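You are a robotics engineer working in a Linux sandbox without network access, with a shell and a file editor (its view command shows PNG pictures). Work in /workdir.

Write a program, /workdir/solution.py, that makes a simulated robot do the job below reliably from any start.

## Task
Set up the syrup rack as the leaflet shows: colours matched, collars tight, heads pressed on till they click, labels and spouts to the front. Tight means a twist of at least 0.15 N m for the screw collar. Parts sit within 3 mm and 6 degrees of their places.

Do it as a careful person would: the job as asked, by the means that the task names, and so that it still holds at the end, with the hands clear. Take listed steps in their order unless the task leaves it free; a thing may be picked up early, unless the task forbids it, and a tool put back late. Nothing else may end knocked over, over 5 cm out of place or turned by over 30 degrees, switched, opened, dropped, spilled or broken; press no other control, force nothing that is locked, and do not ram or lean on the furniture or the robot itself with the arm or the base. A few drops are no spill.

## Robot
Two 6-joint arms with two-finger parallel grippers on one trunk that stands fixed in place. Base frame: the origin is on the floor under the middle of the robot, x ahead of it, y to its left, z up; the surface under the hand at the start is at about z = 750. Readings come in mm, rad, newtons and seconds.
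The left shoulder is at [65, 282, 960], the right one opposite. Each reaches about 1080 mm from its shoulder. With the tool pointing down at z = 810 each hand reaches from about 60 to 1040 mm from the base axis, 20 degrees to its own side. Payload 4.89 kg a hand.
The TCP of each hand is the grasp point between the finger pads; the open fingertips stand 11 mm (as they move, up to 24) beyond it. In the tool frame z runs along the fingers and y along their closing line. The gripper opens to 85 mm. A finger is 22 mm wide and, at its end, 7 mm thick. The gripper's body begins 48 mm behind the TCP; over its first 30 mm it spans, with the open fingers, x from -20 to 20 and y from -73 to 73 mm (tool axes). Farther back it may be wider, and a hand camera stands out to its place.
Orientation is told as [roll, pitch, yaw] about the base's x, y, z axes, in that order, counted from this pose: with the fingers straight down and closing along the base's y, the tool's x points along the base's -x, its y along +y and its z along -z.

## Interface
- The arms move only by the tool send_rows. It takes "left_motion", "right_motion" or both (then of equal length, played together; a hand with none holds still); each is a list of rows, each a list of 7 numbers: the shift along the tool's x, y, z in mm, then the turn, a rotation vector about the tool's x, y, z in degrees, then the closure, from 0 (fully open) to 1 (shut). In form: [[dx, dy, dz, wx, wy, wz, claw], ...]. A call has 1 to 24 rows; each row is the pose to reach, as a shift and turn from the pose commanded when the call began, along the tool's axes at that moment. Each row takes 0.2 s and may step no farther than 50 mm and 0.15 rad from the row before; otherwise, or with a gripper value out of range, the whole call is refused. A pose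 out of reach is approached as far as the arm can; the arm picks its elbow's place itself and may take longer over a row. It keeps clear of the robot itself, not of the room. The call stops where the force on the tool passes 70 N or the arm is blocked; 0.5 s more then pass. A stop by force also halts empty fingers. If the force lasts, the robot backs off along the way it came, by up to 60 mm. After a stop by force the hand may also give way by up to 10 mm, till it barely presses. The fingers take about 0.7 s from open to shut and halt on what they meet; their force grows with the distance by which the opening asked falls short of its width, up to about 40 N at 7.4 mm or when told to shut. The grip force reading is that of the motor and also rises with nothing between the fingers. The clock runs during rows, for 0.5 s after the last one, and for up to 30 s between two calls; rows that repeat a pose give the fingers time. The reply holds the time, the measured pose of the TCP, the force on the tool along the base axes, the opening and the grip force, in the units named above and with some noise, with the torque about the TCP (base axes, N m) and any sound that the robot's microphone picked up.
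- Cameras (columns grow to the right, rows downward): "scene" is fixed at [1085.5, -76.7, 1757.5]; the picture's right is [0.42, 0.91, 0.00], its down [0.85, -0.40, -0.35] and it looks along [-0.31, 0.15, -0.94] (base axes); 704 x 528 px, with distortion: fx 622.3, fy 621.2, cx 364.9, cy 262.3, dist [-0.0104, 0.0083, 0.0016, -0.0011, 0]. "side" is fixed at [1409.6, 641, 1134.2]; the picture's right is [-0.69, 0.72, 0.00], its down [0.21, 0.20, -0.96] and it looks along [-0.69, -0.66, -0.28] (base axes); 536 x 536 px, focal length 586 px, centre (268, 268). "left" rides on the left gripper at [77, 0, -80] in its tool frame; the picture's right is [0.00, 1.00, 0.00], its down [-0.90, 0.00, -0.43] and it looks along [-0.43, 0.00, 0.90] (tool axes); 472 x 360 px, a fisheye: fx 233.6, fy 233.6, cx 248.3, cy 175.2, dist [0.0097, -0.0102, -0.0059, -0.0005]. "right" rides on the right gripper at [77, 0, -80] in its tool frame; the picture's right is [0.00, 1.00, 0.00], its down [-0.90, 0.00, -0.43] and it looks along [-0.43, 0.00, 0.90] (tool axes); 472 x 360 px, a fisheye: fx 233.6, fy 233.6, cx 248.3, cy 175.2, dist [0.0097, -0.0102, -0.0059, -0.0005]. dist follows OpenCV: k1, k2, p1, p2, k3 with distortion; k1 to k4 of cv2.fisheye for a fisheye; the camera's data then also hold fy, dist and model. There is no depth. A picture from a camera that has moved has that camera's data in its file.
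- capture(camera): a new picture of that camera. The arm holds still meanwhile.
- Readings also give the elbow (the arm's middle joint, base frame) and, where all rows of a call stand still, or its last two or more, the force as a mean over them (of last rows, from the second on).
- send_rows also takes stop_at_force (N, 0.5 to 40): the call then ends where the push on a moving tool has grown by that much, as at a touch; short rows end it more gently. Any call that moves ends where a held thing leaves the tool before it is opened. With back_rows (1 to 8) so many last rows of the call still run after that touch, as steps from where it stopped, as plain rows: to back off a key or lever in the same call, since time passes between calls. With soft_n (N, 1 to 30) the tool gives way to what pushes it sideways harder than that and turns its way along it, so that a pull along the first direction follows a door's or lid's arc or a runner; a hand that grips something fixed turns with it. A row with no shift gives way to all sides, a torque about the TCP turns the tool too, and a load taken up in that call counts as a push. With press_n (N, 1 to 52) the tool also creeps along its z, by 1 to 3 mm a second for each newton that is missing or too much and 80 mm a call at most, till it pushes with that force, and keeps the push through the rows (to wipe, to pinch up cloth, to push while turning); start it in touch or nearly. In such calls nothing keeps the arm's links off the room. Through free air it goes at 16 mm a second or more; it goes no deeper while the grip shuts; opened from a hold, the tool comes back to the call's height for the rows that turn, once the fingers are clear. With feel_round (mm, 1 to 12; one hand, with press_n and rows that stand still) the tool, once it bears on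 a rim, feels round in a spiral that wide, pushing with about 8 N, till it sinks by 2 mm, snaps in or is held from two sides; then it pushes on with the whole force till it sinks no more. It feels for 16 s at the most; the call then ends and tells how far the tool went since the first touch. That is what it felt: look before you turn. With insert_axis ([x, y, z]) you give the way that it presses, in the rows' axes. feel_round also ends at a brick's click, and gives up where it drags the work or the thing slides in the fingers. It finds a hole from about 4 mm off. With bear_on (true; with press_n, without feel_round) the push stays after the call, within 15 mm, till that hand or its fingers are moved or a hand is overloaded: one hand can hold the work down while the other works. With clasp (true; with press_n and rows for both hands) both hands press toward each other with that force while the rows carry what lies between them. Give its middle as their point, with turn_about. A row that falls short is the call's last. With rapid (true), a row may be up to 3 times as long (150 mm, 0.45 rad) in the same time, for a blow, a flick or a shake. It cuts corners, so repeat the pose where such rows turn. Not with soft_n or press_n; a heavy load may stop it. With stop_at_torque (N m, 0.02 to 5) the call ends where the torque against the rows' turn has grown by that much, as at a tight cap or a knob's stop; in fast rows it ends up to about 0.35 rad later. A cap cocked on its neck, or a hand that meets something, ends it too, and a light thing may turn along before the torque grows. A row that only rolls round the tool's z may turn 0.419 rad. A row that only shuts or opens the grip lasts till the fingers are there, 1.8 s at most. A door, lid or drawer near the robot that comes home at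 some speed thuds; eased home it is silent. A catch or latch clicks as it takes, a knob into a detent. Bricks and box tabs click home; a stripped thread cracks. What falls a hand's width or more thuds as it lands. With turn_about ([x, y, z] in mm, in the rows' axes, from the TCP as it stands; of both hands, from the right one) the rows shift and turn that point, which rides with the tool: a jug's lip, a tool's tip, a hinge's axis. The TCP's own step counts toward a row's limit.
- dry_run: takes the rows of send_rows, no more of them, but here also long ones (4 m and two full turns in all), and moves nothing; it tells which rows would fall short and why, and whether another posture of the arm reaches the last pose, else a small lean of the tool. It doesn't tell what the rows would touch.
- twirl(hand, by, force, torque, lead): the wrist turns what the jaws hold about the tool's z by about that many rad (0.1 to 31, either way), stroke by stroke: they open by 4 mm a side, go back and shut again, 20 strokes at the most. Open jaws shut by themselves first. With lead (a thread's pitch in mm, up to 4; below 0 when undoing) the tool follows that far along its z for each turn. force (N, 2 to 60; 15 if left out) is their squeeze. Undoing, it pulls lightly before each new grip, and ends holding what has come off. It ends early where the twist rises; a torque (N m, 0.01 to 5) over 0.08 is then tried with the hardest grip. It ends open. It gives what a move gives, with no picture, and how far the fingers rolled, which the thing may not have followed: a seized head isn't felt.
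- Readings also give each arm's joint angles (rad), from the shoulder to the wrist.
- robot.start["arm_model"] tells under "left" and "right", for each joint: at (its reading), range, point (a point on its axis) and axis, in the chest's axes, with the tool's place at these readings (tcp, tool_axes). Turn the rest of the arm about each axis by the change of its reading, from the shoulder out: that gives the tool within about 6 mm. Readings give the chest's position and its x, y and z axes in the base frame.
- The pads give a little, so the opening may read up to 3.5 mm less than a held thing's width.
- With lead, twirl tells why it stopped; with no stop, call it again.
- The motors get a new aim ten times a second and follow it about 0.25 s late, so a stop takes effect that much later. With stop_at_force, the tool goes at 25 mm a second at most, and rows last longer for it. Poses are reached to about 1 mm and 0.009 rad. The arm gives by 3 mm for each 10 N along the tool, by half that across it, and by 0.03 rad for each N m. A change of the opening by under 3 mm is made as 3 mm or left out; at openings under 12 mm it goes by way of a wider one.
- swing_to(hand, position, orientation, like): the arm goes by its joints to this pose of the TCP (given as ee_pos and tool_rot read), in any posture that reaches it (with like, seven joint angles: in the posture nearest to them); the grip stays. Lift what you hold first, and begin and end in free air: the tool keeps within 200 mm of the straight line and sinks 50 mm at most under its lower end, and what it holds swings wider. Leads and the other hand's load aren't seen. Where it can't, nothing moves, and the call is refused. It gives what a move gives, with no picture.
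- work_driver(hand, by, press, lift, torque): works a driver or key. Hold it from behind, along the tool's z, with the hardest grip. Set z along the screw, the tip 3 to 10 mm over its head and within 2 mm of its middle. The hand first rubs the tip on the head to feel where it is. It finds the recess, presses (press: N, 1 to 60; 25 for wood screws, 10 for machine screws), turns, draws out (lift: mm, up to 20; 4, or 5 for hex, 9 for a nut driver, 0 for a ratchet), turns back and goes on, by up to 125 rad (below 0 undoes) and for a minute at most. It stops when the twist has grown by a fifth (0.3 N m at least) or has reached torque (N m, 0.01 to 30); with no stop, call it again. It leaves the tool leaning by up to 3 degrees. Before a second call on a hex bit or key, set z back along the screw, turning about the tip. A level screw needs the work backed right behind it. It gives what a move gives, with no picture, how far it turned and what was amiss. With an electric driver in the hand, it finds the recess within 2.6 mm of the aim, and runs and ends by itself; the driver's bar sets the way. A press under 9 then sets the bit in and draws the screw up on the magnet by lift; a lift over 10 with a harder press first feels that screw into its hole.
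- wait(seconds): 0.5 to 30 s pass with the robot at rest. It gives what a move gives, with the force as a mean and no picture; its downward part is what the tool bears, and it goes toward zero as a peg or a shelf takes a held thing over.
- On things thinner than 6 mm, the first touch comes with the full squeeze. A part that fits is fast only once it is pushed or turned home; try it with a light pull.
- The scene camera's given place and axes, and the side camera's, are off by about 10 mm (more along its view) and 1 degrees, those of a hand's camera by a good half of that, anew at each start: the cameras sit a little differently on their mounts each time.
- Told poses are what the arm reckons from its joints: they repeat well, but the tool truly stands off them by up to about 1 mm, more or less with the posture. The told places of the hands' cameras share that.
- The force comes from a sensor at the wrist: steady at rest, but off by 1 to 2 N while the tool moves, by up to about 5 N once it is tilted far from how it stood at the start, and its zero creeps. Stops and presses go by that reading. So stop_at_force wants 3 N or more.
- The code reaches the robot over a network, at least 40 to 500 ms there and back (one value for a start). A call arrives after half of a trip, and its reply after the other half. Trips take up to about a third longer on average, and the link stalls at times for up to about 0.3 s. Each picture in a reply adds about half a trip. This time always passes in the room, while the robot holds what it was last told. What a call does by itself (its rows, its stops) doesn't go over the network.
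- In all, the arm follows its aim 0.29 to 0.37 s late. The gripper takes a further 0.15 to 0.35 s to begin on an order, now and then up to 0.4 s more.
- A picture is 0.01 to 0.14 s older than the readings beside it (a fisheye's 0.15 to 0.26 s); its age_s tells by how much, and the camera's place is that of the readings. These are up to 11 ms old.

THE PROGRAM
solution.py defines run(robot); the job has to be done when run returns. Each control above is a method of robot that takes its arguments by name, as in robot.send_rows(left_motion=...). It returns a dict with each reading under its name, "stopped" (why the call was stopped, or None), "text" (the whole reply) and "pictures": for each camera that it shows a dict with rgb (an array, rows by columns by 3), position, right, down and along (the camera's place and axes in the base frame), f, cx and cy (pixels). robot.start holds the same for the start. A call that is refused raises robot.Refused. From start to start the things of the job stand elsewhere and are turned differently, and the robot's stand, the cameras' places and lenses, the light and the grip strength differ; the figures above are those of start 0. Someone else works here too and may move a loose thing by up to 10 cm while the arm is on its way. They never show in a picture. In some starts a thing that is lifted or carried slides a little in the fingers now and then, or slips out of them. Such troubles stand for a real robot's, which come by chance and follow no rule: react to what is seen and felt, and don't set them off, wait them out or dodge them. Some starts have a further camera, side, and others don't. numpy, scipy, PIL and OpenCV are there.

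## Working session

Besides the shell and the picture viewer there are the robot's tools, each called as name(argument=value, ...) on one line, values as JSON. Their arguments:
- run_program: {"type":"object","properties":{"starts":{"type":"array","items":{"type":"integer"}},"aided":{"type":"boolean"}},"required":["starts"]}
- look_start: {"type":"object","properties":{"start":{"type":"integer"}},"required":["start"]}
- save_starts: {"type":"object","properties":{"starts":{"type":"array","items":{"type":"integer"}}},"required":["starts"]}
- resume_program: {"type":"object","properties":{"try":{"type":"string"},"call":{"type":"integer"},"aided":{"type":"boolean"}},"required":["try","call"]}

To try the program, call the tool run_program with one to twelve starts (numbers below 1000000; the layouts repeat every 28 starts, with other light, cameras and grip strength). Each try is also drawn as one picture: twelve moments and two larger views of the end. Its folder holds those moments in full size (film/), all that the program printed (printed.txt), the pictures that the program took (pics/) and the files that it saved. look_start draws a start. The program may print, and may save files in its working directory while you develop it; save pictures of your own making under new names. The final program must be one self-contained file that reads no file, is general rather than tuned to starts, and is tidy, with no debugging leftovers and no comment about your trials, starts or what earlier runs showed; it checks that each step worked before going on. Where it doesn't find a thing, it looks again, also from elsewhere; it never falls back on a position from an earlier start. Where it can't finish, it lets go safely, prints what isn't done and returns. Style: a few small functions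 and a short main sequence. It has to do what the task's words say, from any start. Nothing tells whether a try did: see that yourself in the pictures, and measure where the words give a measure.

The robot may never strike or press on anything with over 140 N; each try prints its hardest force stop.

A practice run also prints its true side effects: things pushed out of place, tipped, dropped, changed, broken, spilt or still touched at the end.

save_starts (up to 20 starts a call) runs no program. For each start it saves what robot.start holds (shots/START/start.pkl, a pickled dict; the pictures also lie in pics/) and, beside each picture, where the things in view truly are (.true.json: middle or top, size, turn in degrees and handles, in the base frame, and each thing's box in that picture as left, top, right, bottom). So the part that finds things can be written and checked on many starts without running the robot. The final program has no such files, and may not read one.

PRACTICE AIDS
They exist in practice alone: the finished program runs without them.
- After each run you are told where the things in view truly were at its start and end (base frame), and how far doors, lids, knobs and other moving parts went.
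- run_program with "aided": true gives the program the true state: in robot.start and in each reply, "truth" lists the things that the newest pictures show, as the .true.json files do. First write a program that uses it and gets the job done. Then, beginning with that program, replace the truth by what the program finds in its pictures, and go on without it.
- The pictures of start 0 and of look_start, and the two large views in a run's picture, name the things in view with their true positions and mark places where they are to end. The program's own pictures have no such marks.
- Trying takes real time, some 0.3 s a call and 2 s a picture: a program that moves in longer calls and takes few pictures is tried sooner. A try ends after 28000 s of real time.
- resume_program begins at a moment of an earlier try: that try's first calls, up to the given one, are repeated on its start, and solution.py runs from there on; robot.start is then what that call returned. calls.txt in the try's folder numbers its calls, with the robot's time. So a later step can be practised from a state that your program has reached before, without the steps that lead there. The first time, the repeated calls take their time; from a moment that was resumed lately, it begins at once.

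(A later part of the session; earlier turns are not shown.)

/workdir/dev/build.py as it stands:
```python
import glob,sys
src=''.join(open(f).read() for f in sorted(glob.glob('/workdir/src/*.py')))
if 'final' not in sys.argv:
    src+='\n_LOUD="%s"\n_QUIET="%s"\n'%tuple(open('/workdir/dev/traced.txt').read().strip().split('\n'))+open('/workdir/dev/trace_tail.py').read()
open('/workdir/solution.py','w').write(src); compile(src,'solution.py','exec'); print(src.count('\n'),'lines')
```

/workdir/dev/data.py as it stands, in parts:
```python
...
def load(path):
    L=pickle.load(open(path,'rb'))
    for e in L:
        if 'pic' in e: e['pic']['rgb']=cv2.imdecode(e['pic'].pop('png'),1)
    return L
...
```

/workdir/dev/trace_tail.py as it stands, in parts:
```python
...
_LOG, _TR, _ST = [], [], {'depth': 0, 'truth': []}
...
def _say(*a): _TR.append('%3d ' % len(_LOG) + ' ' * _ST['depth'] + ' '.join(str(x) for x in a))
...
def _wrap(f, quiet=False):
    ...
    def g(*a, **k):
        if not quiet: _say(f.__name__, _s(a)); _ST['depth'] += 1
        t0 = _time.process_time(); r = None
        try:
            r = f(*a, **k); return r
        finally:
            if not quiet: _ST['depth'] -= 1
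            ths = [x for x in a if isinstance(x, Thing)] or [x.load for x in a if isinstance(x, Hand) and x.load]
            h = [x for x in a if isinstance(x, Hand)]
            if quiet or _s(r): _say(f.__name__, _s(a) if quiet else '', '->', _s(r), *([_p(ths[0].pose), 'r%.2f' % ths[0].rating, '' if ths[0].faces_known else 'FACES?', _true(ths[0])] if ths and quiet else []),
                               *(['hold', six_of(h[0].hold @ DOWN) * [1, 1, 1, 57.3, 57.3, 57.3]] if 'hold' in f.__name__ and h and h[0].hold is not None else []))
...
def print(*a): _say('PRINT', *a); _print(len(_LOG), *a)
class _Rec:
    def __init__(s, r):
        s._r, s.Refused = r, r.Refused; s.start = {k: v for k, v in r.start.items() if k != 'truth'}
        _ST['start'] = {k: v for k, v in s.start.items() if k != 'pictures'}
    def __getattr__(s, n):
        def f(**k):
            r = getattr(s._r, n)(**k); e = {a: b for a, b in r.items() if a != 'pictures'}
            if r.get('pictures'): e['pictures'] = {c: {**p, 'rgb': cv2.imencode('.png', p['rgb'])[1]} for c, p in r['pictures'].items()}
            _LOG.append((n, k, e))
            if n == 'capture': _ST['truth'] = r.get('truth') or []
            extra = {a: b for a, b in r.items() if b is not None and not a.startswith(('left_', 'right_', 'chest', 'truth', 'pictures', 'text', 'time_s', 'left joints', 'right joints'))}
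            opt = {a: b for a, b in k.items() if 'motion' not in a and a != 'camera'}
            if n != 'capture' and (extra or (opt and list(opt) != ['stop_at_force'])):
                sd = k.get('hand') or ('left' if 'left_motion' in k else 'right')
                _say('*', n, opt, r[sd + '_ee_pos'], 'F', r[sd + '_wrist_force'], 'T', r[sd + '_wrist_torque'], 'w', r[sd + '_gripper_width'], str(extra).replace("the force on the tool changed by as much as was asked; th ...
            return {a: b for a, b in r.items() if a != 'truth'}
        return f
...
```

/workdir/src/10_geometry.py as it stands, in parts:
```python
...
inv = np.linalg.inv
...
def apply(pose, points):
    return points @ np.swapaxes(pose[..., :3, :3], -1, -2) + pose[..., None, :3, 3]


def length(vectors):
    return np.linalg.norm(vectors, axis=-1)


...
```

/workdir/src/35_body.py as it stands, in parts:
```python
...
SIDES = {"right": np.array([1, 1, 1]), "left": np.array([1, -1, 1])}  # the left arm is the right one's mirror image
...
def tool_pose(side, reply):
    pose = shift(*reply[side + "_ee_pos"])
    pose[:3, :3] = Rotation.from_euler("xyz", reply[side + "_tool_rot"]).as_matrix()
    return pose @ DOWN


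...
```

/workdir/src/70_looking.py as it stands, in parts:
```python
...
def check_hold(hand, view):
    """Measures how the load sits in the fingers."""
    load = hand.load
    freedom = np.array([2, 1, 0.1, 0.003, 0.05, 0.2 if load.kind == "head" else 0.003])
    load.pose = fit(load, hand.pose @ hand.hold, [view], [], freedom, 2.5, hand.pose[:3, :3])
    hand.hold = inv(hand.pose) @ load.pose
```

```bash
cd /workdir && python3 - <<'EOF'
import re
s=open('dev/trace_tail.py').read()
s=s.replace("class _Rec:","""_WAS = {}
def _watch(r):
    if not r.get('truth') or 'left_ee_pos' not in r: return
    tools = [inv(tool_pose(sd, r)) for sd in SIDES]
    collars = [k for k in _WAS if k.startswith('screw collar')]
    for t in r['truth']:
        c = np.array(t['centre']); rel = [apply(P, c[None])[0] for P in tools]; key = t['name']
        if key == 'screw collar':
            cost = lambda k: min(length(_WAS[k][0] - c), *[length(a - b) + 1 for a, b in zip(_WAS[k][1], rel)])
            if len([k for k in _WAS if k.startswith(key)]) < 3 and (not collars or min(map(cost, collars)) > 10): key += str(len([k for k in _WAS if k.startswith(key)]))
            elif collars: key = min(collars, key=cost); collars.remove(key)
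        if key in _WAS:
            c0, rel0, t0 = _WAS[key]
            if length(c - c0) > 2.5 and min(length(a - b) for a, b in zip(rel, rel0)) > 2.2:
                j = int(np.argmin([length(x) for x in rel0]))
                _say('!! MOVED', key, c0, '->', c, 'yaw', t0.get('yaw'), t.get('yaw'), 'tilt', t0.get('tilt'), t.get('tilt'), *(['in tool', rel0[j].round(1), rel[j].round(1)] if length(rel0[j]) < 110 else []))
        _WAS[key] = c, rel, t
class _Rec:""")
s=s.replace("            if n == 'capture': _ST['truth']","            _watch(r)\n            if n == 'capture': _ST['truth']")
s=s.replace("""str(extra).replace(""","""str({a: b for a, b in extra.items() if not a.startswith('stopped in')}).replace(""")
s=s.replace("""    finally:
        _say('real %.0f s, cpu %.0f s' % (_time.time() - t0, _time.process_time()))""","""    finally:
        import resource
        _say('real %.0f s, cpu %.0f s, %d MB' % (_time.time() - t0, _time.process_time(), resource.getrusage(0).ru_maxrss / 1000))""")
open('dev/trace_tail.py','w').write(s)
s=open('src/70_looking.py').read()
s=s.replace('freedom = np.array([2, 1, 0.1, 0.003, 0.05, 0.2 if load.kind == "head" else 0.003])','freedom = np.array([2, 1, 0.1, 0.003, 0.003, 0.2 if load.kind == "head" else 0.003])')
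open('src/70_looking.py','w').write(s)
EOF
python3 dev/build.py
```

```text
1294 lines
```

run_program(starts=[29,30,32,33,34,36,37,41,44,45,46,52], aided=true)

```text
start 29: the program ran to its end; ended at 193 s after 68 calls; force stops 0; side effects: syrup flask vanilla is still touched; picture: runs/014_start29/film.png
truly, at the start (base frame, mm): syrup rack middle [711.0, -7.0, 768.0], turned -96.0 degrees; vanilla flask middle [833.0, -225.0, 825.0], turned 63.0 degrees; cream pump middle [645.0, 260.0, 840.0], turned 90.0 degrees; caramel flask middle [610.0, -302.0, 825.0], turned 121.0 degrees; orange pump middle [645.0, 332.0, 840.0], turned 90.0 degrees; mint flask middle [721.0, -214.0, 825.0], turned -95.0 degrees; green pump middle [645.0, 188.0, 840.0], turned 90.0 degrees; screw collar middle [815.0, 188.0, 766.0], turned 90.0 degrees; cream pump head middle [744.0, 332.0, 768.0], turned 90.0 degrees; screw collar middle [815.0, 260.0, 766.0], turned 90.0 degrees; orange pump head middle [756.0, 185.0, 768.0], turned 7.0 degrees; screw collar middle [806.0, 320.0, 766.0], turned -72.0 degrees; green pump head middle [744.0, 260.0, 768.0], turned 90.0 degrees; leaflet middle [440.0, 0.0, 883.0], turned 90.0 degrees; wide draining board middle [730.0, 260.0, 814.0], turned 90.0 degrees; coffee cup middle [473.0, 287.0, 784.0], turned -175.0 degrees
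truly, at the end (base frame, mm): syrup rack middle [711.0, -7.0, 768.0], turned -96.0 degrees; vanilla flask middle [718.0, 63.0, 855.0], turned -97.0 degrees; cream pump middle [645.0, 260.0, 840.0], turned 90.0 degrees; caramel flask middle [610.0, -302.0, 825.0], turned 121.0 degrees; orange pump middle [645.0, 332.0, 840.0], turned 90.0 degrees; mint flask middle [721.0, -214.0, 825.0], turned -95.0 degrees; green pump middle [645.0, 188.0, 840.0], turned 90.0 degrees; screw collar middle [815.0, 188.0, 766.0], turned 90.0 degrees; cream pump head middle [744.0, 332.0, 768.0], turned 90.0 degrees; screw collar middle [815.0, 260.0, 766.0], turned 90.0 degrees; orange pump head middle [756.0, 185.0, 768.0], turned 7.0 degrees; screw collar middle [806.0, 320.0, 766.0], turned -72.0 degrees; green pump head middle [744.0, 260.0, 768.0], turned 90.0 degrees; wide draining board middle [730.0, 260.0, 814.0], turned 90.0 degrees; leaflet middle [440.0, 0.0, 883.0], turned 90.0 degrees; coffee cup middle [473.0, 287.0, 784.0], turned -175.0 degrees
68 the cream flask did not go into its pocket
68 Not done: the cream flask did not go into its pocket

start 30: the program ran to its end; ended at 833 s after 279 calls; force stops 0; side effects: none; picture: runs/014_start30/film.png
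truly, at the start (base frame, mm): syrup rack middle [725.0, 120.0, 768.0], turned -151.0 degrees; vanilla flask middle [718.0, -178.0, 825.0], turned 66.0 degrees; cream pump middle [645.0, 360.0, 840.0], turned 90.0 degrees; caramel flask middle [596.0, -136.0, 825.0], turned 58.0 degrees; orange pump middle [645.0, 432.0, 840.0], turned 90.0 degrees; mint flask middle [721.0, -88.0, 825.0], turned -16.0 degrees; green pump middle [645.0, 288.0, 840.0], turned 90.0 degrees; screw collar middle [815.0, 288.0, 766.0], turned 90.0 degrees; cream pump head middle [744.0, 432.0, 768.0], turned 90.0 degrees; screw collar middle [815.0, 360.0, 766.0], turned 90.0 degrees; orange pump head middle [744.0, 288.0, 768.0], turned 90.0 degrees; screw collar middle [815.0, 432.0, 766.0], turned 90.0 degrees; green pump head middle [741.0, 366.0, 768.0], turned -147.0 degrees; coffee cup middle [468.0, 383.0, 784.0], turned 177.0 degrees; saucer middle [486.0, 570.0, 761.0], turned -68.0 degrees; wide draining board middle [730.0, 360.0, 814.0], turned 90.0 degrees
truly, at the end (base frame, mm): syrup rack middle [671.0, 100.0, 768.0], turned -152.0 degrees; vanilla flask middle [735.0, 134.0, 827.0], turned -152.0 degrees; cream pump middle [735.0, 134.0, 858.0], turned -68.0 degrees; caramel flask middle [671.0, 100.0, 827.0], turned -150.0 degrees; orange pump middle [672.0, 101.0, 858.0], turned -36.0 degrees; mint flask middle [609.0, 66.0, 827.0], turned -151.0 degrees; green pump middle [609.0, 66.0, 858.0], turned -66.0 degrees; screw collar middle [609.0, 66.0, 892.0], turned 100.0 degrees; cream pump head middle [729.0, 146.0, 939.0], turned -154.0 degrees; screw collar middle [671.0, 100.0, 892.0], turned 121.0 degrees; orange pump head middle [665.0, 113.0, 939.0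], turned -154.0 degrees; screw collar middle [735.0, 134.0, 892.0], turned 92.0 degrees; green pump head middle [603.0, 78.0, 939.0], turned -154.0 degrees; coffee cup middle [468.0, 383.0, 784.0], turned 177.0 degrees; saucer middle [486.0, 570.0, 761.0], turned -68.0 degrees; cloth napkin middle [285.0, 429.0, 752.0], its own corners [[236.0, 490.0, 751.0], [230.0, 476.0, 753.0], [235.0, 478.0, 753.0], [236.0, 483.0, 755.0]], 28% lying open
48 the fingers did not get the rack

start 32: the program ran to its end; ended at 241 s after 84 calls; force stops 0; side effects: syrup flask vanilla is still touched; picture: runs/014_start32/film.png
truly, at the start (base frame, mm): syrup rack middle [692.0, -108.0, 768.0], turned -37.0 degrees; vanilla flask middle [745.0, -285.0, 825.0], turned -178.0 degrees; cream pump middle [645.0, 160.0, 840.0], turned 90.0 degrees; caramel flask middle [642.0, -283.0, 825.0], turned 25.0 degrees; orange pump middle [645.0, 232.0, 840.0], turned 90.0 degrees; mint flask middle [703.0, -366.0, 825.0], turned 64.0 degrees; green pump middle [645.0, 88.0, 840.0], turned 90.0 degrees; screw collar middle [815.0, 88.0, 766.0], turned 90.0 degrees; cream pump head middle [744.0, 232.0, 768.0], turned 90.0 degrees; screw collar middle [815.0, 160.0, 766.0], turned 90.0 degrees; orange pump head middle [741.0, 108.0, 768.0], turned -115.0 degrees; screw collar middle [820.0, 243.0, 766.0], turned -149.0 degrees; green pump head middle [744.0, 160.0, 768.0], turned 90.0 degrees; narrow draining board middle [687.0, -313.0, 753.0], turned 90.0 degrees; coffee cup middle [415.0, 188.0, 784.0], turned 176.0 degrees; leaflet middle [440.0, -100.0, 883.0], turned 90.0 degrees
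truly, at the end (base frame, mm): syrup rack middle [676.0, -61.0, 768.0], turned -25.0 degrees; vanilla flask middle [613.0, -33.0, 855.0], turned -25.0 degrees; cream pump middle [645.0, 160.0, 840.0], turned 90.0 degrees; caramel flask middle [642.0, -283.0, 825.0], turned 25.0 degrees; orange pump middle [645.0, 232.0, 840.0], turned 90.0 degrees; mint flask middle [703.0, -366.0, 825.0], turned 64.0 degrees; green pump middle [645.0, 88.0, 840.0], turned 90.0 degrees; screw collar middle [815.0, 88.0, 766.0], turned 90.0 degrees; cream pump head middle [744.0, 232.0, 768.0], turned 90.0 degrees; screw collar middle [815.0, 160.0, 766.0], turned 90.0 degrees; orange pump head middle [741.0, 108.0, 768.0], turned -115.0 degrees; screw collar middle [820.0, 243.0, 766.0], turned -149.0 degrees; green pump head middle [744.0, 160.0, 768.0], turned 90.0 degrees; leaflet middle [440.0, -100.0, 883.0], turned 90.0 degrees; wide draining board middle [730.0, 160.0, 814.0], turned 90.0 degrees; coffee cup middle [415.0, 188.0, 784.0], turned 176.0 degrees
84 the cream flask did not go into its pocket
84 Not done: the cream flask did not go into its pocket

start 33: the program ran to its end; ended at 340 s after 127 calls; force stops 0; side effects: syrup pump caramel is still touched; picture: runs/014_start33/film.png
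truly, at the start (base frame, mm): syrup rack middle [710.0, -82.0, 768.0], turned -134.0 degrees; vanilla flask middle [848.0, -245.0, 825.0], turned 168.0 degrees; cream pump middle [645.0, 210.0, 840.0], turned 90.0 degrees; caramel flask middle [629.0, -342.0, 825.0], turned -99.0 degrees; orange pump middle [645.0, 282.0, 840.0], turned 90.0 degrees; mint flask middle [728.0, -276.0, 825.0], turned -17.0 degrees; green pump middle [645.0, 138.0, 840.0], turned 90.0 degrees; screw collar middle [815.0, 138.0, 766.0], turned 90.0 degrees; cream pump head middle [744.0, 282.0, 768.0], turned 90.0 degrees; screw collar middle [832.0, 209.0, 766.0], turned 12.0 degrees; orange pump head middle [744.0, 138.0, 768.0], turned 90.0 degrees; screw collar middle [815.0, 282.0, 766.0], turned 90.0 degrees; green pump head middle [718.0, 221.0, 768.0], turned 52.0 degrees; leaflet middle [455.0, -72.0, 883.0], turned 88.0 degrees; coffee cup middle [389.0, 236.0, 784.0], turned -176.0 degrees; wide draining board middle [730.0, 210.0, 814.0], turned 90.0 degrees
truly, at the end (base frame, mm): syrup rack middle [710.0, -82.0, 768.0], turned -134.0 degrees; vanilla flask middle [760.0, -32.0, 827.0], turned -134.0 degrees; cream pump middle [760.0, -31.0, 858.0], turned 12.0 degrees; caramel flask middle [710.0, -83.0, 827.0], turned -134.0 degrees; orange pump middle [710.0, -84.0, 858.0], turned -35.0 degrees; mint flask middle [660.0, -134.0, 827.0], turned -134.0 degrees; green pump middle [644.0, 138.0, 840.0], turned 90.0 degrees; screw collar middle [814.0, 139.0, 766.0], turned 90.0 degrees; cream pump head middle [743.0, 282.0, 768.0], turned 90.0 degrees; screw collar middle [831.0, 210.0, 766.0], turned 12.0 degrees; orange pump head middle [743.0, 138.0, 768.0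], turned 90.0 degrees; screw collar middle [814.0, 283.0, 766.0], turned 90.0 degrees; green pump head middle [717.0, 222.0, 768.0], turned 52.0 degrees; leaflet middle [455.0, -72.0, 883.0], turned 88.0 degrees; narrow draining board middle [720.0, -290.0, 753.0], turned 90.0 degrees; wide draining board middle [729.0, 210.0, 814.0], turned 90.0 degrees
127 the orange pump did not go into its flask
127 Not done: the orange pump did not go into its flask

start 34: the program ran to its end; ended at 946 s after 317 calls; force stops 0; side effects: none; picture: runs/014_start34/film.png
truly, at the start (base frame, mm): syrup rack middle [707.0, -122.0, 768.0], turned -130.0 degrees; vanilla flask middle [857.0, -376.0, 825.0], turned -78.0 degrees; cream pump middle [645.0, 160.0, 840.0], turned 90.0 degrees; caramel flask middle [626.0, -394.0, 825.0], turned 81.0 degrees; orange pump middle [645.0, 232.0, 840.0], turned 90.0 degrees; mint flask middle [731.0, -377.0, 825.0], turned 101.0 degrees; green pump middle [645.0, 88.0, 840.0], turned 90.0 degrees; screw collar middle [815.0, 88.0, 766.0], turned 90.0 degrees; cream pump head middle [744.0, 232.0, 768.0], turned 90.0 degrees; screw collar middle [815.0, 160.0, 766.0], turned 90.0 degrees; orange pump head middle [744.0, 88.0, 768.0], turned 90.0 degrees; screw collar middle [815.0, 232.0, 766.0], turned 90.0 degrees; green pump head middle [744.0, 160.0, 768.0], turned 90.0 degrees; wide draining board middle [730.0, 160.0, 814.0], turned 90.0 degrees; leaflet middle [451.0, -113.0, 883.0], turned 87.0 degrees; coffee cup middle [427.0, 188.0, 784.0], turned 175.0 degrees
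truly, at the end (base frame, mm): syrup rack middle [707.0, -122.0, 768.0], turned -130.0 degrees; vanilla flask middle [754.0, -67.0, 827.0], turned -131.0 degrees; cream pump middle [755.0, -67.0, 858.0], turned -44.0 degrees; caramel flask middle [706.0, -121.0, 827.0], turned -131.0 degrees; orange pump middle [706.0, -121.0, 858.0], turned 86.0 degrees; mint flask middle [661.0, -178.0, 827.0], turned -130.0 degrees; green pump middle [661.0, -177.0, 858.0], turned -49.0 degrees; screw collar middle [754.0, -67.0, 892.0], turned 122.0 degrees; cream pump head middle [744.0, -58.0, 939.0], turned -128.0 degrees; screw collar middle [706.0, -121.0, 892.0], turned 118.0 degrees; orange pump head middle [698.0, -113.0, 945.0], turned -131.0 degrees; screw collar middle [661.0, -178.0, 892.0], turned 123.0 degrees; green pump head middle [650.0, -168.0, 939.0], turned -130.0 degrees; wooden tray middle [429.0, -512.0, 757.0], turned 86.0 degrees; saucer middle [410.0, 368.0, 761.0], turned -97.0 degrees
245 the fingers did not get the cream head

start 36: the program ran to its end; ended at 868 s after 272 calls; force stops 0; side effects: none; picture: runs/014_start36/film.png
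truly, at the start (base frame, mm): syrup rack middle [713.0, 135.0, 768.0], turned -171.0 degrees; vanilla flask middle [782.0, -199.0, 825.0], turned -51.0 degrees; cream pump middle [645.0, 360.0, 840.0], turned 90.0 degrees; caramel flask middle [771.0, -106.0, 825.0], turned -105.0 degrees; orange pump middle [645.0, 432.0, 840.0], turned 90.0 degrees; mint flask middle [586.0, -182.0, 825.0], turned -89.0 degrees; green pump middle [645.0, 288.0, 840.0], turned 90.0 degrees; screw collar middle [815.0, 288.0, 766.0], turned 90.0 degrees; cream pump head middle [744.0, 454.0, 768.0], turned -107.0 degrees; screw collar middle [815.0, 360.0, 766.0], turned 90.0 degrees; orange pump head middle [744.0, 288.0, 768.0], turned 90.0 degrees; screw collar middle [815.0, 432.0, 766.0], turned 90.0 degrees; green pump head middle [744.0, 360.0, 768.0], turned 90.0 degrees; wide draining board middle [730.0, 360.0, 814.0], turned 90.0 degrees; leaflet middle [440.0, 100.0, 883.0], turned 90.0 degrees; saucer middle [499.0, 549.0, 761.0], turned -92.0 degrees
truly, at the end (base frame, mm): syrup rack middle [681.0, 105.0, 768.0], turned -171.0 degrees; vanilla flask middle [752.0, 115.0, 827.0], turned -171.0 degrees; cream pump middle [752.0, 115.0, 858.0], turned -86.0 degrees; caramel flask middle [681.0, 104.0, 827.0], turned -170.0 degrees; orange pump middle [682.0, 104.0, 858.0], turned -73.0 degrees; mint flask middle [610.0, 94.0, 827.0], turned -170.0 degrees; green pump middle [611.0, 93.0, 858.0], turned -98.0 degrees; screw collar middle [681.0, 104.0, 892.0], turned 80.0 degrees; cream pump head middle [750.0, 128.0, 939.0], turned -171.0 degrees; screw collar middle [610.0, 94.0, 892.0], turned 80.0 degrees; orange pump head middle [680.0, 117.0, 939.0],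 turned -170.0 degrees; screw collar middle [752.0, 115.0, 892.0], turned 81.0 degrees; green pump head middle [608.0, 107.0, 939.0], turned -171.0 degrees; coffee cup middle [389.0, 382.0, 784.0], turned 179.0 degrees; saucer middle [499.0, 549.0, 761.0], turned -92.0 degrees; cloth napkin middle [285.0, 429.0, 752.0], its own corners [[236.0, 490.0, 751.0], [230.0, 476.0, 753.0], [235.0, 478.0, 753.0], [236.0, 483.0, 755.0]], 28% lying open

start 37: the program ran to its end; ended at 172 s after 57 calls; force stops 0; side effects: syrup flask vanilla is still touched; picture: runs/014_start37/film.png
truly, at the start (base frame, mm): syrup rack middle [699.0, 42.0, 768.0], turned -115.0 degrees; vanilla flask middle [779.0, -213.0, 825.0], turned 56.0 degrees; cream pump middle [645.0, 310.0, 840.0], turned 90.0 degrees; caramel flask middle [633.0, -239.0, 825.0], turned 65.0 degrees; orange pump middle [645.0, 382.0, 840.0], turned 90.0 degrees; mint flask middle [720.0, -133.0, 825.0], turned -157.0 degrees; green pump middle [645.0, 238.0, 840.0], turned 90.0 degrees; screw collar middle [824.0, 252.0, 766.0], turned -18.0 degrees; cream pump head middle [744.0, 382.0, 768.0], turned 90.0 degrees; screw collar middle [815.0, 310.0, 766.0], turned 90.0 degrees; orange pump head middle [744.0, 238.0, 768.0], turned 90.0 degrees; screw collar middle [815.0, 382.0, 766.0], turned 90.0 degrees; green pump head middle [744.0, 310.0, 768.0], turned 90.0 degrees; narrow draining board middle [711.0, -183.0, 753.0], turned 99.0 degrees; coffee cup middle [413.0, 334.0, 784.0], turned -175.0 degrees; leaflet middle [440.0, 50.0, 883.0], turned 90.0 degrees
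truly, at the end (base frame, mm): syrup rack middle [699.0, 42.0, 768.0], turned -115.0 degrees; vanilla flask middle [732.0, 103.0, 855.0], turned -116.0 degrees; cream pump middle [645.0, 310.0, 840.0], turned 90.0 degrees; caramel flask middle [633.0, -239.0, 825.0], turned 65.0 degrees; orange pump middle [645.0, 382.0, 840.0], turned 90.0 degrees; mint flask middle [720.0, -133.0, 825.0], turned -157.0 degrees; green pump middle [645.0, 238.0, 840.0], turned 90.0 degrees; screw collar middle [824.0, 252.0, 766.0], turned -18.0 degrees; cream pump head middle [744.0, 382.0, 768.0], turned 90.0 degrees; screw collar middle [815.0, 310.0, 766.0], turned 90.0 degrees; orange pump head middle [744.0, 238.0, 768.0], turned 90.0 degrees; screw collar middle [815.0, 382.0, 766.0], turned 90.0 degrees; green pump head middle [744.0, 310.0, 768.0], turned 90.0 degrees; wide draining board middle [730.0, 310.0, 814.0], turned 90.0 degrees; leaflet middle [440.0, 50.0, 883.0], turned 90.0 degrees; narrow draining board middle [711.0, -183.0, 753.0], turned 99.0 degrees
57 the cream flask did not go into its pocket
57 Not done: the cream flask did not go into its pocket

start 41: the program ran to its end; ended at 671 s after 213 calls; force stops 0; side effects: syrup collar is still touched; picture: runs/014_start41/film.png
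truly, at the start (base frame, mm): syrup rack middle [746.0, 8.0, 768.0], turned 163.0 degrees; vanilla flask middle [854.0, -238.0, 825.0], turned 76.0 degrees; cream pump middle [645.0, 260.0, 840.0], turned 90.0 degrees; caramel flask middle [622.0, -276.0, 825.0], turned -131.0 degrees; orange pump middle [645.0, 332.0, 840.0], turned 90.0 degrees; mint flask middle [741.0, -278.0, 825.0], turned 29.0 degrees; green pump middle [645.0, 188.0, 840.0], turned 90.0 degrees; screw collar middle [815.0, 188.0, 766.0], turned 90.0 degrees; cream pump head middle [744.0, 332.0, 768.0], turned 90.0 degrees; screw collar middle [815.0, 260.0, 766.0], turned 90.0 degrees; orange pump head middle [744.0, 188.0, 768.0], turned 90.0 degrees; screw collar middle [831.0, 342.0, 766.0], turned 133.0 degrees; green pump head middle [751.0, 271.0, 768.0], turned 138.0 degrees; wide draining board middle [730.0, 260.0, 814.0], turned 90.0 degrees; coffee cup middle [394.0, 286.0, 784.0], turned -175.0 degrees; narrow draining board middle [724.0, -229.0, 753.0], turned 90.0 degrees
truly, at the end (base frame, mm): syrup rack middle [730.0, 24.0, 768.0], turned 162.0 degrees; vanilla flask middle [799.0, 3.0, 827.0], turned 163.0 degrees; cream pump middle [799.0, 3.0, 858.0], turned -97.0 degrees; caramel flask middle [730.0, 24.0, 827.0], turned 164.0 degrees; orange pump middle [730.0, 24.0, 858.0], turned -100.0 degrees; mint flask middle [662.0, 45.0, 827.0], turned 162.0 degrees; green pump middle [662.0, 44.0, 858.0], turned -112.0 degrees; screw collar middle [662.0, 43.0, 967.0], turned -114.0 degrees; cream pump head middle [744.0, 332.0, 768.0], turned 90.0 degrees; screw collar middle [730.0, 24.0, 892.0], turned 120.0 degrees; orange pump head middle [744.0, 188.0, 768.0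], turned 90.0 degrees; screw collar middle [799.0, 3.0, 892.0], turned 108.0 degrees; green pump head middle [751.0, 271.0, 768.0], turned 138.0 degrees; leaflet middle [462.0, -22.0, 883.0], turned 94.0 degrees; wide draining board middle [730.0, 260.0, 814.0], turned 90.0 degrees; narrow draining board middle [724.0, -229.0, 753.0], turned 90.0 degrees
213 the green flask is not where it was
213 Not done: the green flask is not where it was

start 44: the program ran to its end; ended at 802 s after 239 calls; force stops 0; side effects: syrup head vanilla is still touched; picture: runs/014_start44/film.png
truly, at the start (base frame, mm): syrup rack middle [734.0, -29.0, 768.0], turned -141.0 degrees; vanilla flask middle [850.0, -297.0, 825.0], turned 103.0 degrees; cream pump middle [645.0, 260.0, 840.0], turned 90.0 degrees; caramel flask middle [611.0, -297.0, 825.0], turned -151.0 degrees; orange pump middle [645.0, 332.0, 840.0], turned 90.0 degrees; mint flask middle [716.0, -264.0, 825.0], turned 115.0 degrees; green pump middle [645.0, 188.0, 840.0], turned 90.0 degrees; screw collar middle [815.0, 188.0, 766.0], turned 90.0 degrees; cream pump head middle [724.0, 339.0, 768.0], turned 46.0 degrees; screw collar middle [815.0, 260.0, 766.0], turned 90.0 degrees; orange pump head middle [744.0, 188.0, 768.0], turned 90.0 degrees; screw collar middle [805.0, 344.0, 766.0], turned 10.0 degrees; green pump head middle [744.0, 260.0, 768.0], turned 90.0 degrees; leaflet middle [454.0, -29.0, 883.0], turned 91.0 degrees; wide draining board middle [730.0, 260.0, 814.0], turned 90.0 degrees; coffee cup middle [416.0, 290.0, 784.0], turned -180.0 degrees
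truly, at the end (base frame, mm): syrup rack middle [734.0, -29.0, 768.0], turned -141.0 degrees; vanilla flask middle [790.0, 15.0, 827.0], turned -140.0 degrees; cream pump middle [790.0, 15.0, 858.0], turned -57.0 degrees; caramel flask middle [733.0, -29.0, 827.0], turned -141.0 degrees; orange pump middle [733.0, -29.0, 858.0], turned -22.0 degrees; mint flask middle [676.0, -74.0, 827.0], turned -141.0 degrees; green pump middle [677.0, -75.0, 858.0], turned 2.0 degrees; screw collar middle [676.0, -74.0, 892.0], turned 119.0 degrees; cream pump head middle [723.0, 340.0, 803.0], turned 46.0 degrees; screw collar middle [790.0, 15.0, 892.0], turned 121.0 degrees; orange pump head middle [744.0, 188.0, 768.0], turned 90.0 degrees; screw collar middle [733.0, -29.0, 892.0], turned 32.0 degrees; green pump head middle [743.0, 260.0, 768.0], turned 90.0 degrees; wide draining board middle [730.0, 260.0, 814.0], turned 90.0 degrees; saucer middle [466.0, 474.0, 761.0], turned -102.0 degrees; coffee cup middle [416.0, 290.0, 784.0], turned -180.0 degrees
239 the left hand has no clear way
239 Not done: the left hand has no clear way

start 45: the program ran to its end; ended at 842 s after 279 calls; force stops 0; side effects: none; picture: runs/014_start45/film.png
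truly, at the start (base frame, mm): syrup rack middle [778.0, -39.0, 768.0], turned -166.0 degrees; vanilla flask middle [854.0, -260.0, 825.0], turned -142.0 degrees; cream pump middle [695.0, 210.0, 840.0], turned 90.0 degrees; caramel flask middle [686.0, -243.0, 825.0], turned -54.0 degrees; orange pump middle [695.0, 282.0, 840.0], turned 90.0 degrees; mint flask middle [767.0, -237.0, 825.0], turned -1.0 degrees; green pump middle [695.0, 138.0, 840.0], turned 90.0 degrees; screw collar middle [875.0, 136.0, 766.0], turned 127.0 degrees; cream pump head middle [794.0, 282.0, 768.0], turned 90.0 degrees; screw collar middle [865.0, 210.0, 766.0], turned 90.0 degrees; orange pump head middle [794.0, 138.0, 768.0], turned 90.0 degrees; screw collar middle [865.0, 282.0, 766.0], turned 90.0 degrees; green pump head middle [792.0, 198.0, 768.0], turned -46.0 degrees; wide draining board middle [780.0, 210.0, 814.0], turned 90.0 degrees; leaflet middle [490.0, -50.0, 883.0], turned 90.0 degrees; coffee cup middle [490.0, 237.0, 784.0], turned -174.0 degrees
truly, at the end (base frame, mm): syrup rack middle [739.0, -13.0, 768.0], turned -160.0 degrees; vanilla flask middle [806.0, 11.0, 827.0], turned -160.0 degrees; cream pump middle [805.0, 11.0, 858.0], turned 84.0 degrees; caramel flask middle [739.0, -13.0, 827.0], turned -159.0 degrees; orange pump middle [739.0, -13.0, 858.0], turned -87.0 degrees; mint flask middle [672.0, -37.0, 827.0], turned -160.0 degrees; green pump middle [672.0, -37.0, 858.0], turned -78.0 degrees; screw collar middle [739.0, -13.0, 892.0], turned 138.0 degrees; cream pump head middle [801.0, 24.0, 939.0], turned -160.0 degrees; screw collar middle [672.0, -37.0, 892.0], turned 89.0 degrees; orange pump head middle [734.0, 0.0, 939.0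], turned -159.0 degrees; screw collar middle [806.0, 11.0, 892.0], turned 154.0 degrees; green pump head middle [667.0, -25.0, 939.0], turned -159.0 degrees; wooden tray middle [458.0, -446.0, 757.0], turned 82.0 degrees; saucer middle [523.0, 417.0, 761.0], turned -96.0 degrees

start 46: the program ran to its end; ended at 957 s after 290 calls; force stops 0; side effects: none; picture: runs/014_start46/film.png
truly, at the start (base frame, mm): syrup rack middle [713.0, 69.0, 768.0], turned -178.0 degrees; vanilla flask middle [752.0, -283.0, 825.0], turned 85.0 degrees; cream pump middle [645.0, 260.0, 840.0], turned 90.0 degrees; caramel flask middle [594.0, -263.0, 825.0], turned 66.0 degrees; orange pump middle [645.0, 332.0, 840.0], turned 90.0 degrees; mint flask middle [725.0, -200.0, 825.0], turned 9.0 degrees; green pump middle [645.0, 188.0, 840.0], turned 90.0 degrees; screw collar middle [815.0, 188.0, 766.0], turned 90.0 degrees; cream pump head middle [746.0, 345.0, 768.0], turned -130.0 degrees; screw collar middle [815.0, 260.0, 766.0], turned 90.0 degrees; orange pump head middle [759.0, 193.0, 768.0], turned 145.0 degrees; screw collar middle [811.0, 319.0, 766.0], turned -33.0 degrees; green pump head middle [735.0, 266.0, 768.0], turned -142.0 degrees; leaflet middle [440.0, 0.0, 883.0], turned 90.0 degrees; coffee cup middle [416.0, 288.0, 784.0], turned 175.0 degrees; saucer middle [460.0, 484.0, 761.0], turned -73.0 degrees
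truly, at the end (base frame, mm): syrup rack middle [713.0, 69.0, 768.0], turned -178.0 degrees; vanilla flask middle [785.0, 71.0, 827.0], turned -179.0 degrees; cream pump middle [785.0, 71.0, 858.0], turned -84.0 degrees; caramel flask middle [713.0, 68.0, 827.0], turned -178.0 degrees; orange pump middle [714.0, 69.0, 858.0], turned -100.0 degrees; mint flask middle [641.0, 66.0, 827.0], turned -178.0 degrees; green pump middle [641.0, 66.0, 858.0], turned -96.0 degrees; screw collar middle [641.0, 66.0, 892.0], turned 70.0 degrees; cream pump head middle [785.0, 85.0, 939.0], turned -179.0 degrees; screw collar middle [713.0, 68.0, 892.0], turned 82.0 degrees; orange pump head middle [667.0, -31.0, 762.0], turned 144.0 degrees; screw collar middle [785.0, 71.0, 892.0], turned -48.0 degrees; green pump head middle [641.0, 80.0, 939.0], turned -178.0 degrees; saucer middle [460.0, 484.0, 761.0], turned -73.0 degrees; wooden tray middle [372.0, -396.0, 757.0], turned 86.0 degrees; coffee cup middle [416.0, 288.0, 784.0], turned 175.0 degrees
208 the fingers did not get the collar

start 52: the program ran to its end; ended at 300 s after 98 calls; force stops 0; side effects: syrup flask mint is still touched; picture: runs/014_start52/film.png
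truly, at the start (base frame, mm): syrup rack middle [731.0, -18.0, 768.0], turned -166.0 degrees; vanilla flask middle [662.0, -333.0, 825.0], turned 73.0 degrees; cream pump middle [695.0, 210.0, 840.0], turned 90.0 degrees; caramel flask middle [678.0, -228.0, 825.0], turned -143.0 degrees; orange pump middle [695.0, 282.0, 840.0], turned 90.0 degrees; mint flask middle [746.0, -311.0, 825.0], turned 76.0 degrees; green pump middle [695.0, 138.0, 840.0], turned 90.0 degrees; screw collar middle [865.0, 138.0, 766.0], turned 90.0 degrees; cream pump head middle [794.0, 282.0, 768.0], turned 90.0 degrees; screw collar middle [862.0, 195.0, 766.0], turned 171.0 degrees; orange pump head middle [805.0, 140.0, 768.0], turned 111.0 degrees; screw collar middle [865.0, 282.0, 766.0], turned 90.0 degrees; green pump head middle [794.0, 213.0, 768.0], turned -101.0 degrees; narrow draining board middle [762.0, -269.0, 753.0], turned 97.0 degrees; coffee cup middle [489.0, 236.0, 784.0], turned -176.0 degrees; leaflet middle [490.0, -50.0, 883.0], turned 90.0 degrees
truly, at the end (base frame, mm): syrup rack middle [731.0, -18.0, 768.0], turned -166.0 degrees; vanilla flask middle [801.0, -2.0, 827.0], turned -165.0 degrees; cream pump middle [695.0, 210.0, 840.0], turned 90.0 degrees; caramel flask middle [730.0, -19.0, 827.0], turned -165.0 degrees; orange pump middle [695.0, 282.0, 840.0], turned 90.0 degrees; mint flask middle [663.0, -34.0, 937.0], turned -165.0 degrees; green pump middle [695.0, 138.0, 840.0], turned 90.0 degrees; screw collar middle [865.0, 138.0, 766.0], turned 90.0 degrees; cream pump head middle [794.0, 282.0, 768.0], turned 90.0 degrees; screw collar middle [862.0, 195.0, 766.0], turned 171.0 degrees; orange pump head middle [805.0, 140.0, 768.0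], turned 111.0 degrees; screw collar middle [865.0, 282.0, 766.0], turned 90.0 degrees; green pump head middle [794.0, 213.0, 768.0], turned -101.0 degrees; leaflet middle [490.0, -50.0, 883.0], turned 90.0 degrees; wide draining board middle [780.0, 210.0, 814.0], turned 90.0 degrees; narrow draining board middle [762.0, -269.0, 753.0], turned 98.0 degrees
98 the rack is not where it was
98 Not done: the rack is not where it was
```

```bash
cd /workdir && for d in runs/014_*; do echo "== $d $(tail -1 $d/trace.txt)"; grep -E '!!|PRINT' $d/trace.txt | cut -c1-210 | head -14; done
```

```text
== runs/014_start29  68 real 332 s, cpu 42 s, 306 MB
 68 PRINT the cream flask did not go into its pocket
 68 PRINT Not done: the cream flask did not go into its pocket
== runs/014_start30 279 real 993 s, cpu 51 s, 364 MB
 45  !! MOVED syrup rack [725. 120. 768.] -> [671. 100. 768.] yaw -151.0 -152.0 tilt 0 0 in tool [ 1.7 36.1 91.5] [  8.1 -20.6  79.4]
 48 PRINT the fingers did not get the rack
181  !! MOVED screw collar2 [733. 135. 906.] -> [733. 134. 896.] yaw -70.0 -70.0 tilt 0 0 in tool [ 0.6 -0.1 17.2] [-0.4 -0.3 27.2]
202  !! MOVED screw collar1 [670. 100. 906.] -> [670. 100. 896.] yaw -53.0 -52.0 tilt 0 0 in tool [ 0.7 -0.1 16. ] [-0.1 -0.3 26.3]
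224  !! MOVED screw collar0 [607.  66. 896.] -> [608.  66. 892.] yaw -62.0 101.0 tilt 0 0 in tool [ 0.4 -2.  18.2] [ 0.1  0.2 17.6]
235  !! MOVED cream pump head [744. 433. 804.] -> [738. 219. 982.] yaw 89.0 178.0 tilt 1 9 in tool [-13.9  -0.3  17.3] [-16.1  -1.4  17.1]
259  !! MOVED orange pump head [665. 113. 947.] -> [665. 113. 939.] yaw -153.0 -154.0 tilt 2 0 in tool [-13.2  -0.7  16.4] [-13.2   0.1  13.8]
275  !! MOVED green pump head [602.  77. 946.] -> [603.  77. 939.] yaw -153.0 -154.0 tilt 0 1 in tool [-12.3   0.2  20.9] [-13.5  -0.   16.4]
== runs/014_start32  84 real 367 s, cpu 44 s, 364 MB
 84 PRINT the cream flask did not go into its pocket
 84 PRINT Not done: the cream flask did not go into its pocket
== runs/014_start33 127 real 473 s, cpu 44 s, 308 MB
 68  !! MOVED caramel flask [ 629. -342.  870.] -> [711. -82. 932.] yaw -99.0 -134.0 tilt 0 0 in tool [-0.1 -0.9 32. ] [-0.1  1.2 36.2]
 85  !! MOVED mint flask [ 728. -276.  870.] -> [ 631. -170. 1017.] yaw -17.0 -112.0 tilt 0 1 in tool [-0.3 -1.4 31.8] [-1.5  0.8 31.4]
 91  !! MOVED mint flask [ 662. -132.  828.] -> [ 660. -134.  827.] yaw -134.0 -134.0 tilt 1 0 in tool [-0.9  0.4 31. ] [-3.7  0.3 32. ]
122  !! MOVED orange pump [644. 282. 975.] -> [ 699.  -39. 1036.] yaw 90.0 -24.0 tilt 0 0 in tool [-1.6 -0.5 66.4] [-1.4  0.2 69.8]
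127 PRINT the orange pump did not go into its flask
127 PRINT Not done: the orange pump did not go into its flask
== runs/014_start34 317 real 1096 s, cpu 48 s, 306 MB
 94  !! MOVED caramel flask [ 617. -284. 1016.] -> [ 702. -123.  947.] yaw -15.0 -132.0 tilt 1 1 in tool [ 0.2 -1.7 32.8] [-1.4  0.8 32.7]
114  !! MOVED mint flask [ 650. -288. 1012.] -> [ 620. -186. 1013.] yaw 5.0 -126.0 tilt 0 0 in tool [ 1.  -0.5 32.3] [-0.6  1.1 32.1]
130  !! MOVED cream pump [644. 160. 975.] -> [ 692.   37. 1026.] yaw 90.0 -154.0 tilt 0 0 in tool [-1.9  0.4 67. ] [ 0.9 -1.3 67.4]
131  !! MOVED cream pump [ 692.   37. 1026.] -> [754. -68. 994.] yaw -154.0 -44.0 tilt 0 0 in tool [ 0.9 -1.3 67.4] [ 1.4  1.  67.7]
193  !! MOVED screw collar0 [753. -68. 896.] -> [753. -67. 892.] yaw -39.0 121.0 tilt 0 0 in tool [-1.4  2.1 18.1] [ 0.2 -0.3 17.6]
245 PRINT the fingers did not get the cream head
287  !! MOVED orange pump head [743.  89. 804.] -> [710. -28. 978.] yaw 91.0 5.0 tilt 0 1 in tool [13.8  1.5 20.8] [15.  -2.4 20.2]
288  !! MOVED orange pump head [710. -28. 978.] -> [ 693. -113.  997.] yaw 5.0 -121.0 tilt 1 2 in tool [15.  -2.4 20.2] [13.2 -2.7 23.5]
294  !! MOVED orange pump head [ 697. -114.  950.] -> [ 698. -114.  945.] yaw -131.0 -131.0 tilt 2 11 in tool [13.4 -3.1 23.8] [13.4 -3.3 16.3]
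307  !! MOVED green pump head [743. 160. 803.] -> [713. -16. 991.] yaw 91.0 -1.0 tilt 1 1 in tool [14.5  0.6 22.7] [15.4 -1.4 22.8]
314  !! MOVED green pump head [ 650. -169.  947.] -> [ 651. -168.  939.] yaw -131.0 -130.0 tilt 1 1 in tool [13.1 -2.2 22. ] [13.6 -1.8 17.4]
== runs/014_start36 272 real 1031 s, cpu 46 s, 364 MB
196  !! MOVED screw collar0 [681. 105. 896.] -> [681. 104. 892.] yaw -82.0 80.0 tilt 0 0 in tool [ 1.4 -0.2 18.2] [-1.2  0.2 18. ]
215  !! MOVED screw collar1 [610.  92. 896.] -> [610.  94. 892.] yaw -81.0 80.0 tilt 0 0 in tool [ 0.3 -0.2 18. ] [ 2.5  0.1 18.9]
269  !! MOVED green pump head [611. 107. 939.] -> [608. 107. 939.] yaw -171.0 -171.0 tilt 0 1 in tool [-13.3   0.   15.5] [-13.8   2.9  15.2]
== runs/014_start37  57 real 326 s, cpu 44 s, 307 MB
 57 PRINT the cream flask did not go into its pocket
 57 PRINT Not done: the cream flask did not go into its pocket
== runs/014_start41 213 real 813 s, cpu 49 s, 365 MB
176  !! MOVED screw collar2 [798.   1. 906.] -> [797.   2. 896.] yaw -57.0 -55.0 tilt 0 0 in tool [ 0.4 -0.4 17.4] [ 0.2  0.9 27.4]
213 PRINT the green flask is not where it was
213 PRINT Not done: the green flask is not where it was
== runs/014_start44 239 real 923 s, cpu 45 s, 308 MB
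224  !! MOVED screw collar0 [678. -72. 906.] -> [678. -73. 896.] yaw -45.0 -43.0 tilt 0 0 in tool [-0.3  0.3 17.6] [-0.9  1.  27.6]
239 PRINT the left hand has no clear way
239 PRINT Not done: the left hand has no clear way
== runs/014_start45 279 real 1041 s, cpu 49 s, 364 MB
177  !! MOVED screw collar2 [806.  13. 909.] -> [805.  12. 896.] yaw -8.0 -7.0 tilt 0 0 in tool [-2.  -0.2 16.3] [-3.4  0.  29.3]
198  !! MOVED screw collar0 [738. -15. 906.] -> [738. -14. 896.] yaw -27.0 -26.0 tilt 0 0 in tool [ 0.3 -0.1 17.7] [ 1.3  0.1 27.7]
275  !! MOVED green pump head [667. -25. 944.] -> [667. -25. 939.] yaw -159.0 -159.0 tilt 0 0 in tool [-14.5   0.6  22.4] [-15.3   0.9  16.8]
== runs/014_start46 290 real 1071 s, cpu 48 s, 310 MB
176  !! MOVED screw collar2 [784.  70. 896.] -> [785.  71. 892.] yaw 150.0 -48.0 tilt 0 0 in tool [-2.5 -1.  18.6] [ 0.2 -0.3 19. ]
197  !! MOVED screw collar1 [712.  69. 896.] -> [713.  68. 892.] yaw -82.0 81.0 tilt 0 0 in tool [-0.2 -2.5 18.4] [-0.4 -0.1 19.4]
202  !! MOVED screw collar0 [816. 188. 766.] -> [829. 242. 766.] yaw 90.0 93.0 tilt 0 0 in tool [ 1.8  0.2 92.1] [ 45.8 -31.1  76.5]
208 PRINT the fingers did not get the collar
251  !! MOVED cream pump head [785.  85. 945.] -> [785.  85. 939.] yaw -179.0 -179.0 tilt 0 0 in tool [-15.1   0.3  22.2] [-15.5   1.   19.8]
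269  !! MOVED caramel flask [713.  68. 827.] -> [713.  75. 829.] yaw -179.0 -178.0 tilt 0 6
269  !! MOVED orange pump [713.  69. 858.] -> [713.  78. 860.] yaw -101.0 -100.0 tilt 0 6
269  !! MOVED screw collar1 [713.  68. 892.] -> [713.  82. 894.] yaw 81.0 81.0 tilt 0 6 in tool [ 0.9  0.  80.7] [15.   0.3 48.9]
269  !! MOVED orange pump head [713.  80. 950.] -> [712.  70. 941.] yaw -179.0 -177.0 tilt 1 88 in tool [13.2 -0.2 22.8] [ 3.2 -1.   1.8]
270  !! MOVED caramel flask [713.  75. 829.] -> [713.  68. 827.] yaw -178.0 -178.0 tilt 6 0
270  !! MOVED orange pump [713.  78. 860.] -> [714.  69. 858.] yaw -100.0 -100.0 tilt 6 0 in tool [10.8  0.4 82.9] [ 1.8  1.3 84.8]
270  !! MOVED screw collar1 [713.  82. 894.] -> [713.  68. 892.] yaw 81.0 82.0 tilt 6 0 in tool [15.   0.3 48.9] [ 0.9  0.2 50.8]
270  !! MOVED orange pump head [712.  70. 941.] -> [667. -31. 762.] yaw -177.0 144.0 tilt 88 180 in tool [ 3.2 -1.   1.8] [-98.5 -45.6 180.5]
286  !! MOVED green pump head [640.  80. 946.] -> [641.  80. 939.] yaw -178.0 -178.0 tilt 0 0 in tool [-15.4   0.6  22.3] [-16.    0.4  17.6]
== runs/014_start52  98 real 407 s, cpu 45 s, 307 MB
 98 PRINT the rack is not where it was
 98 PRINT Not done: the rack is not where it was
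```

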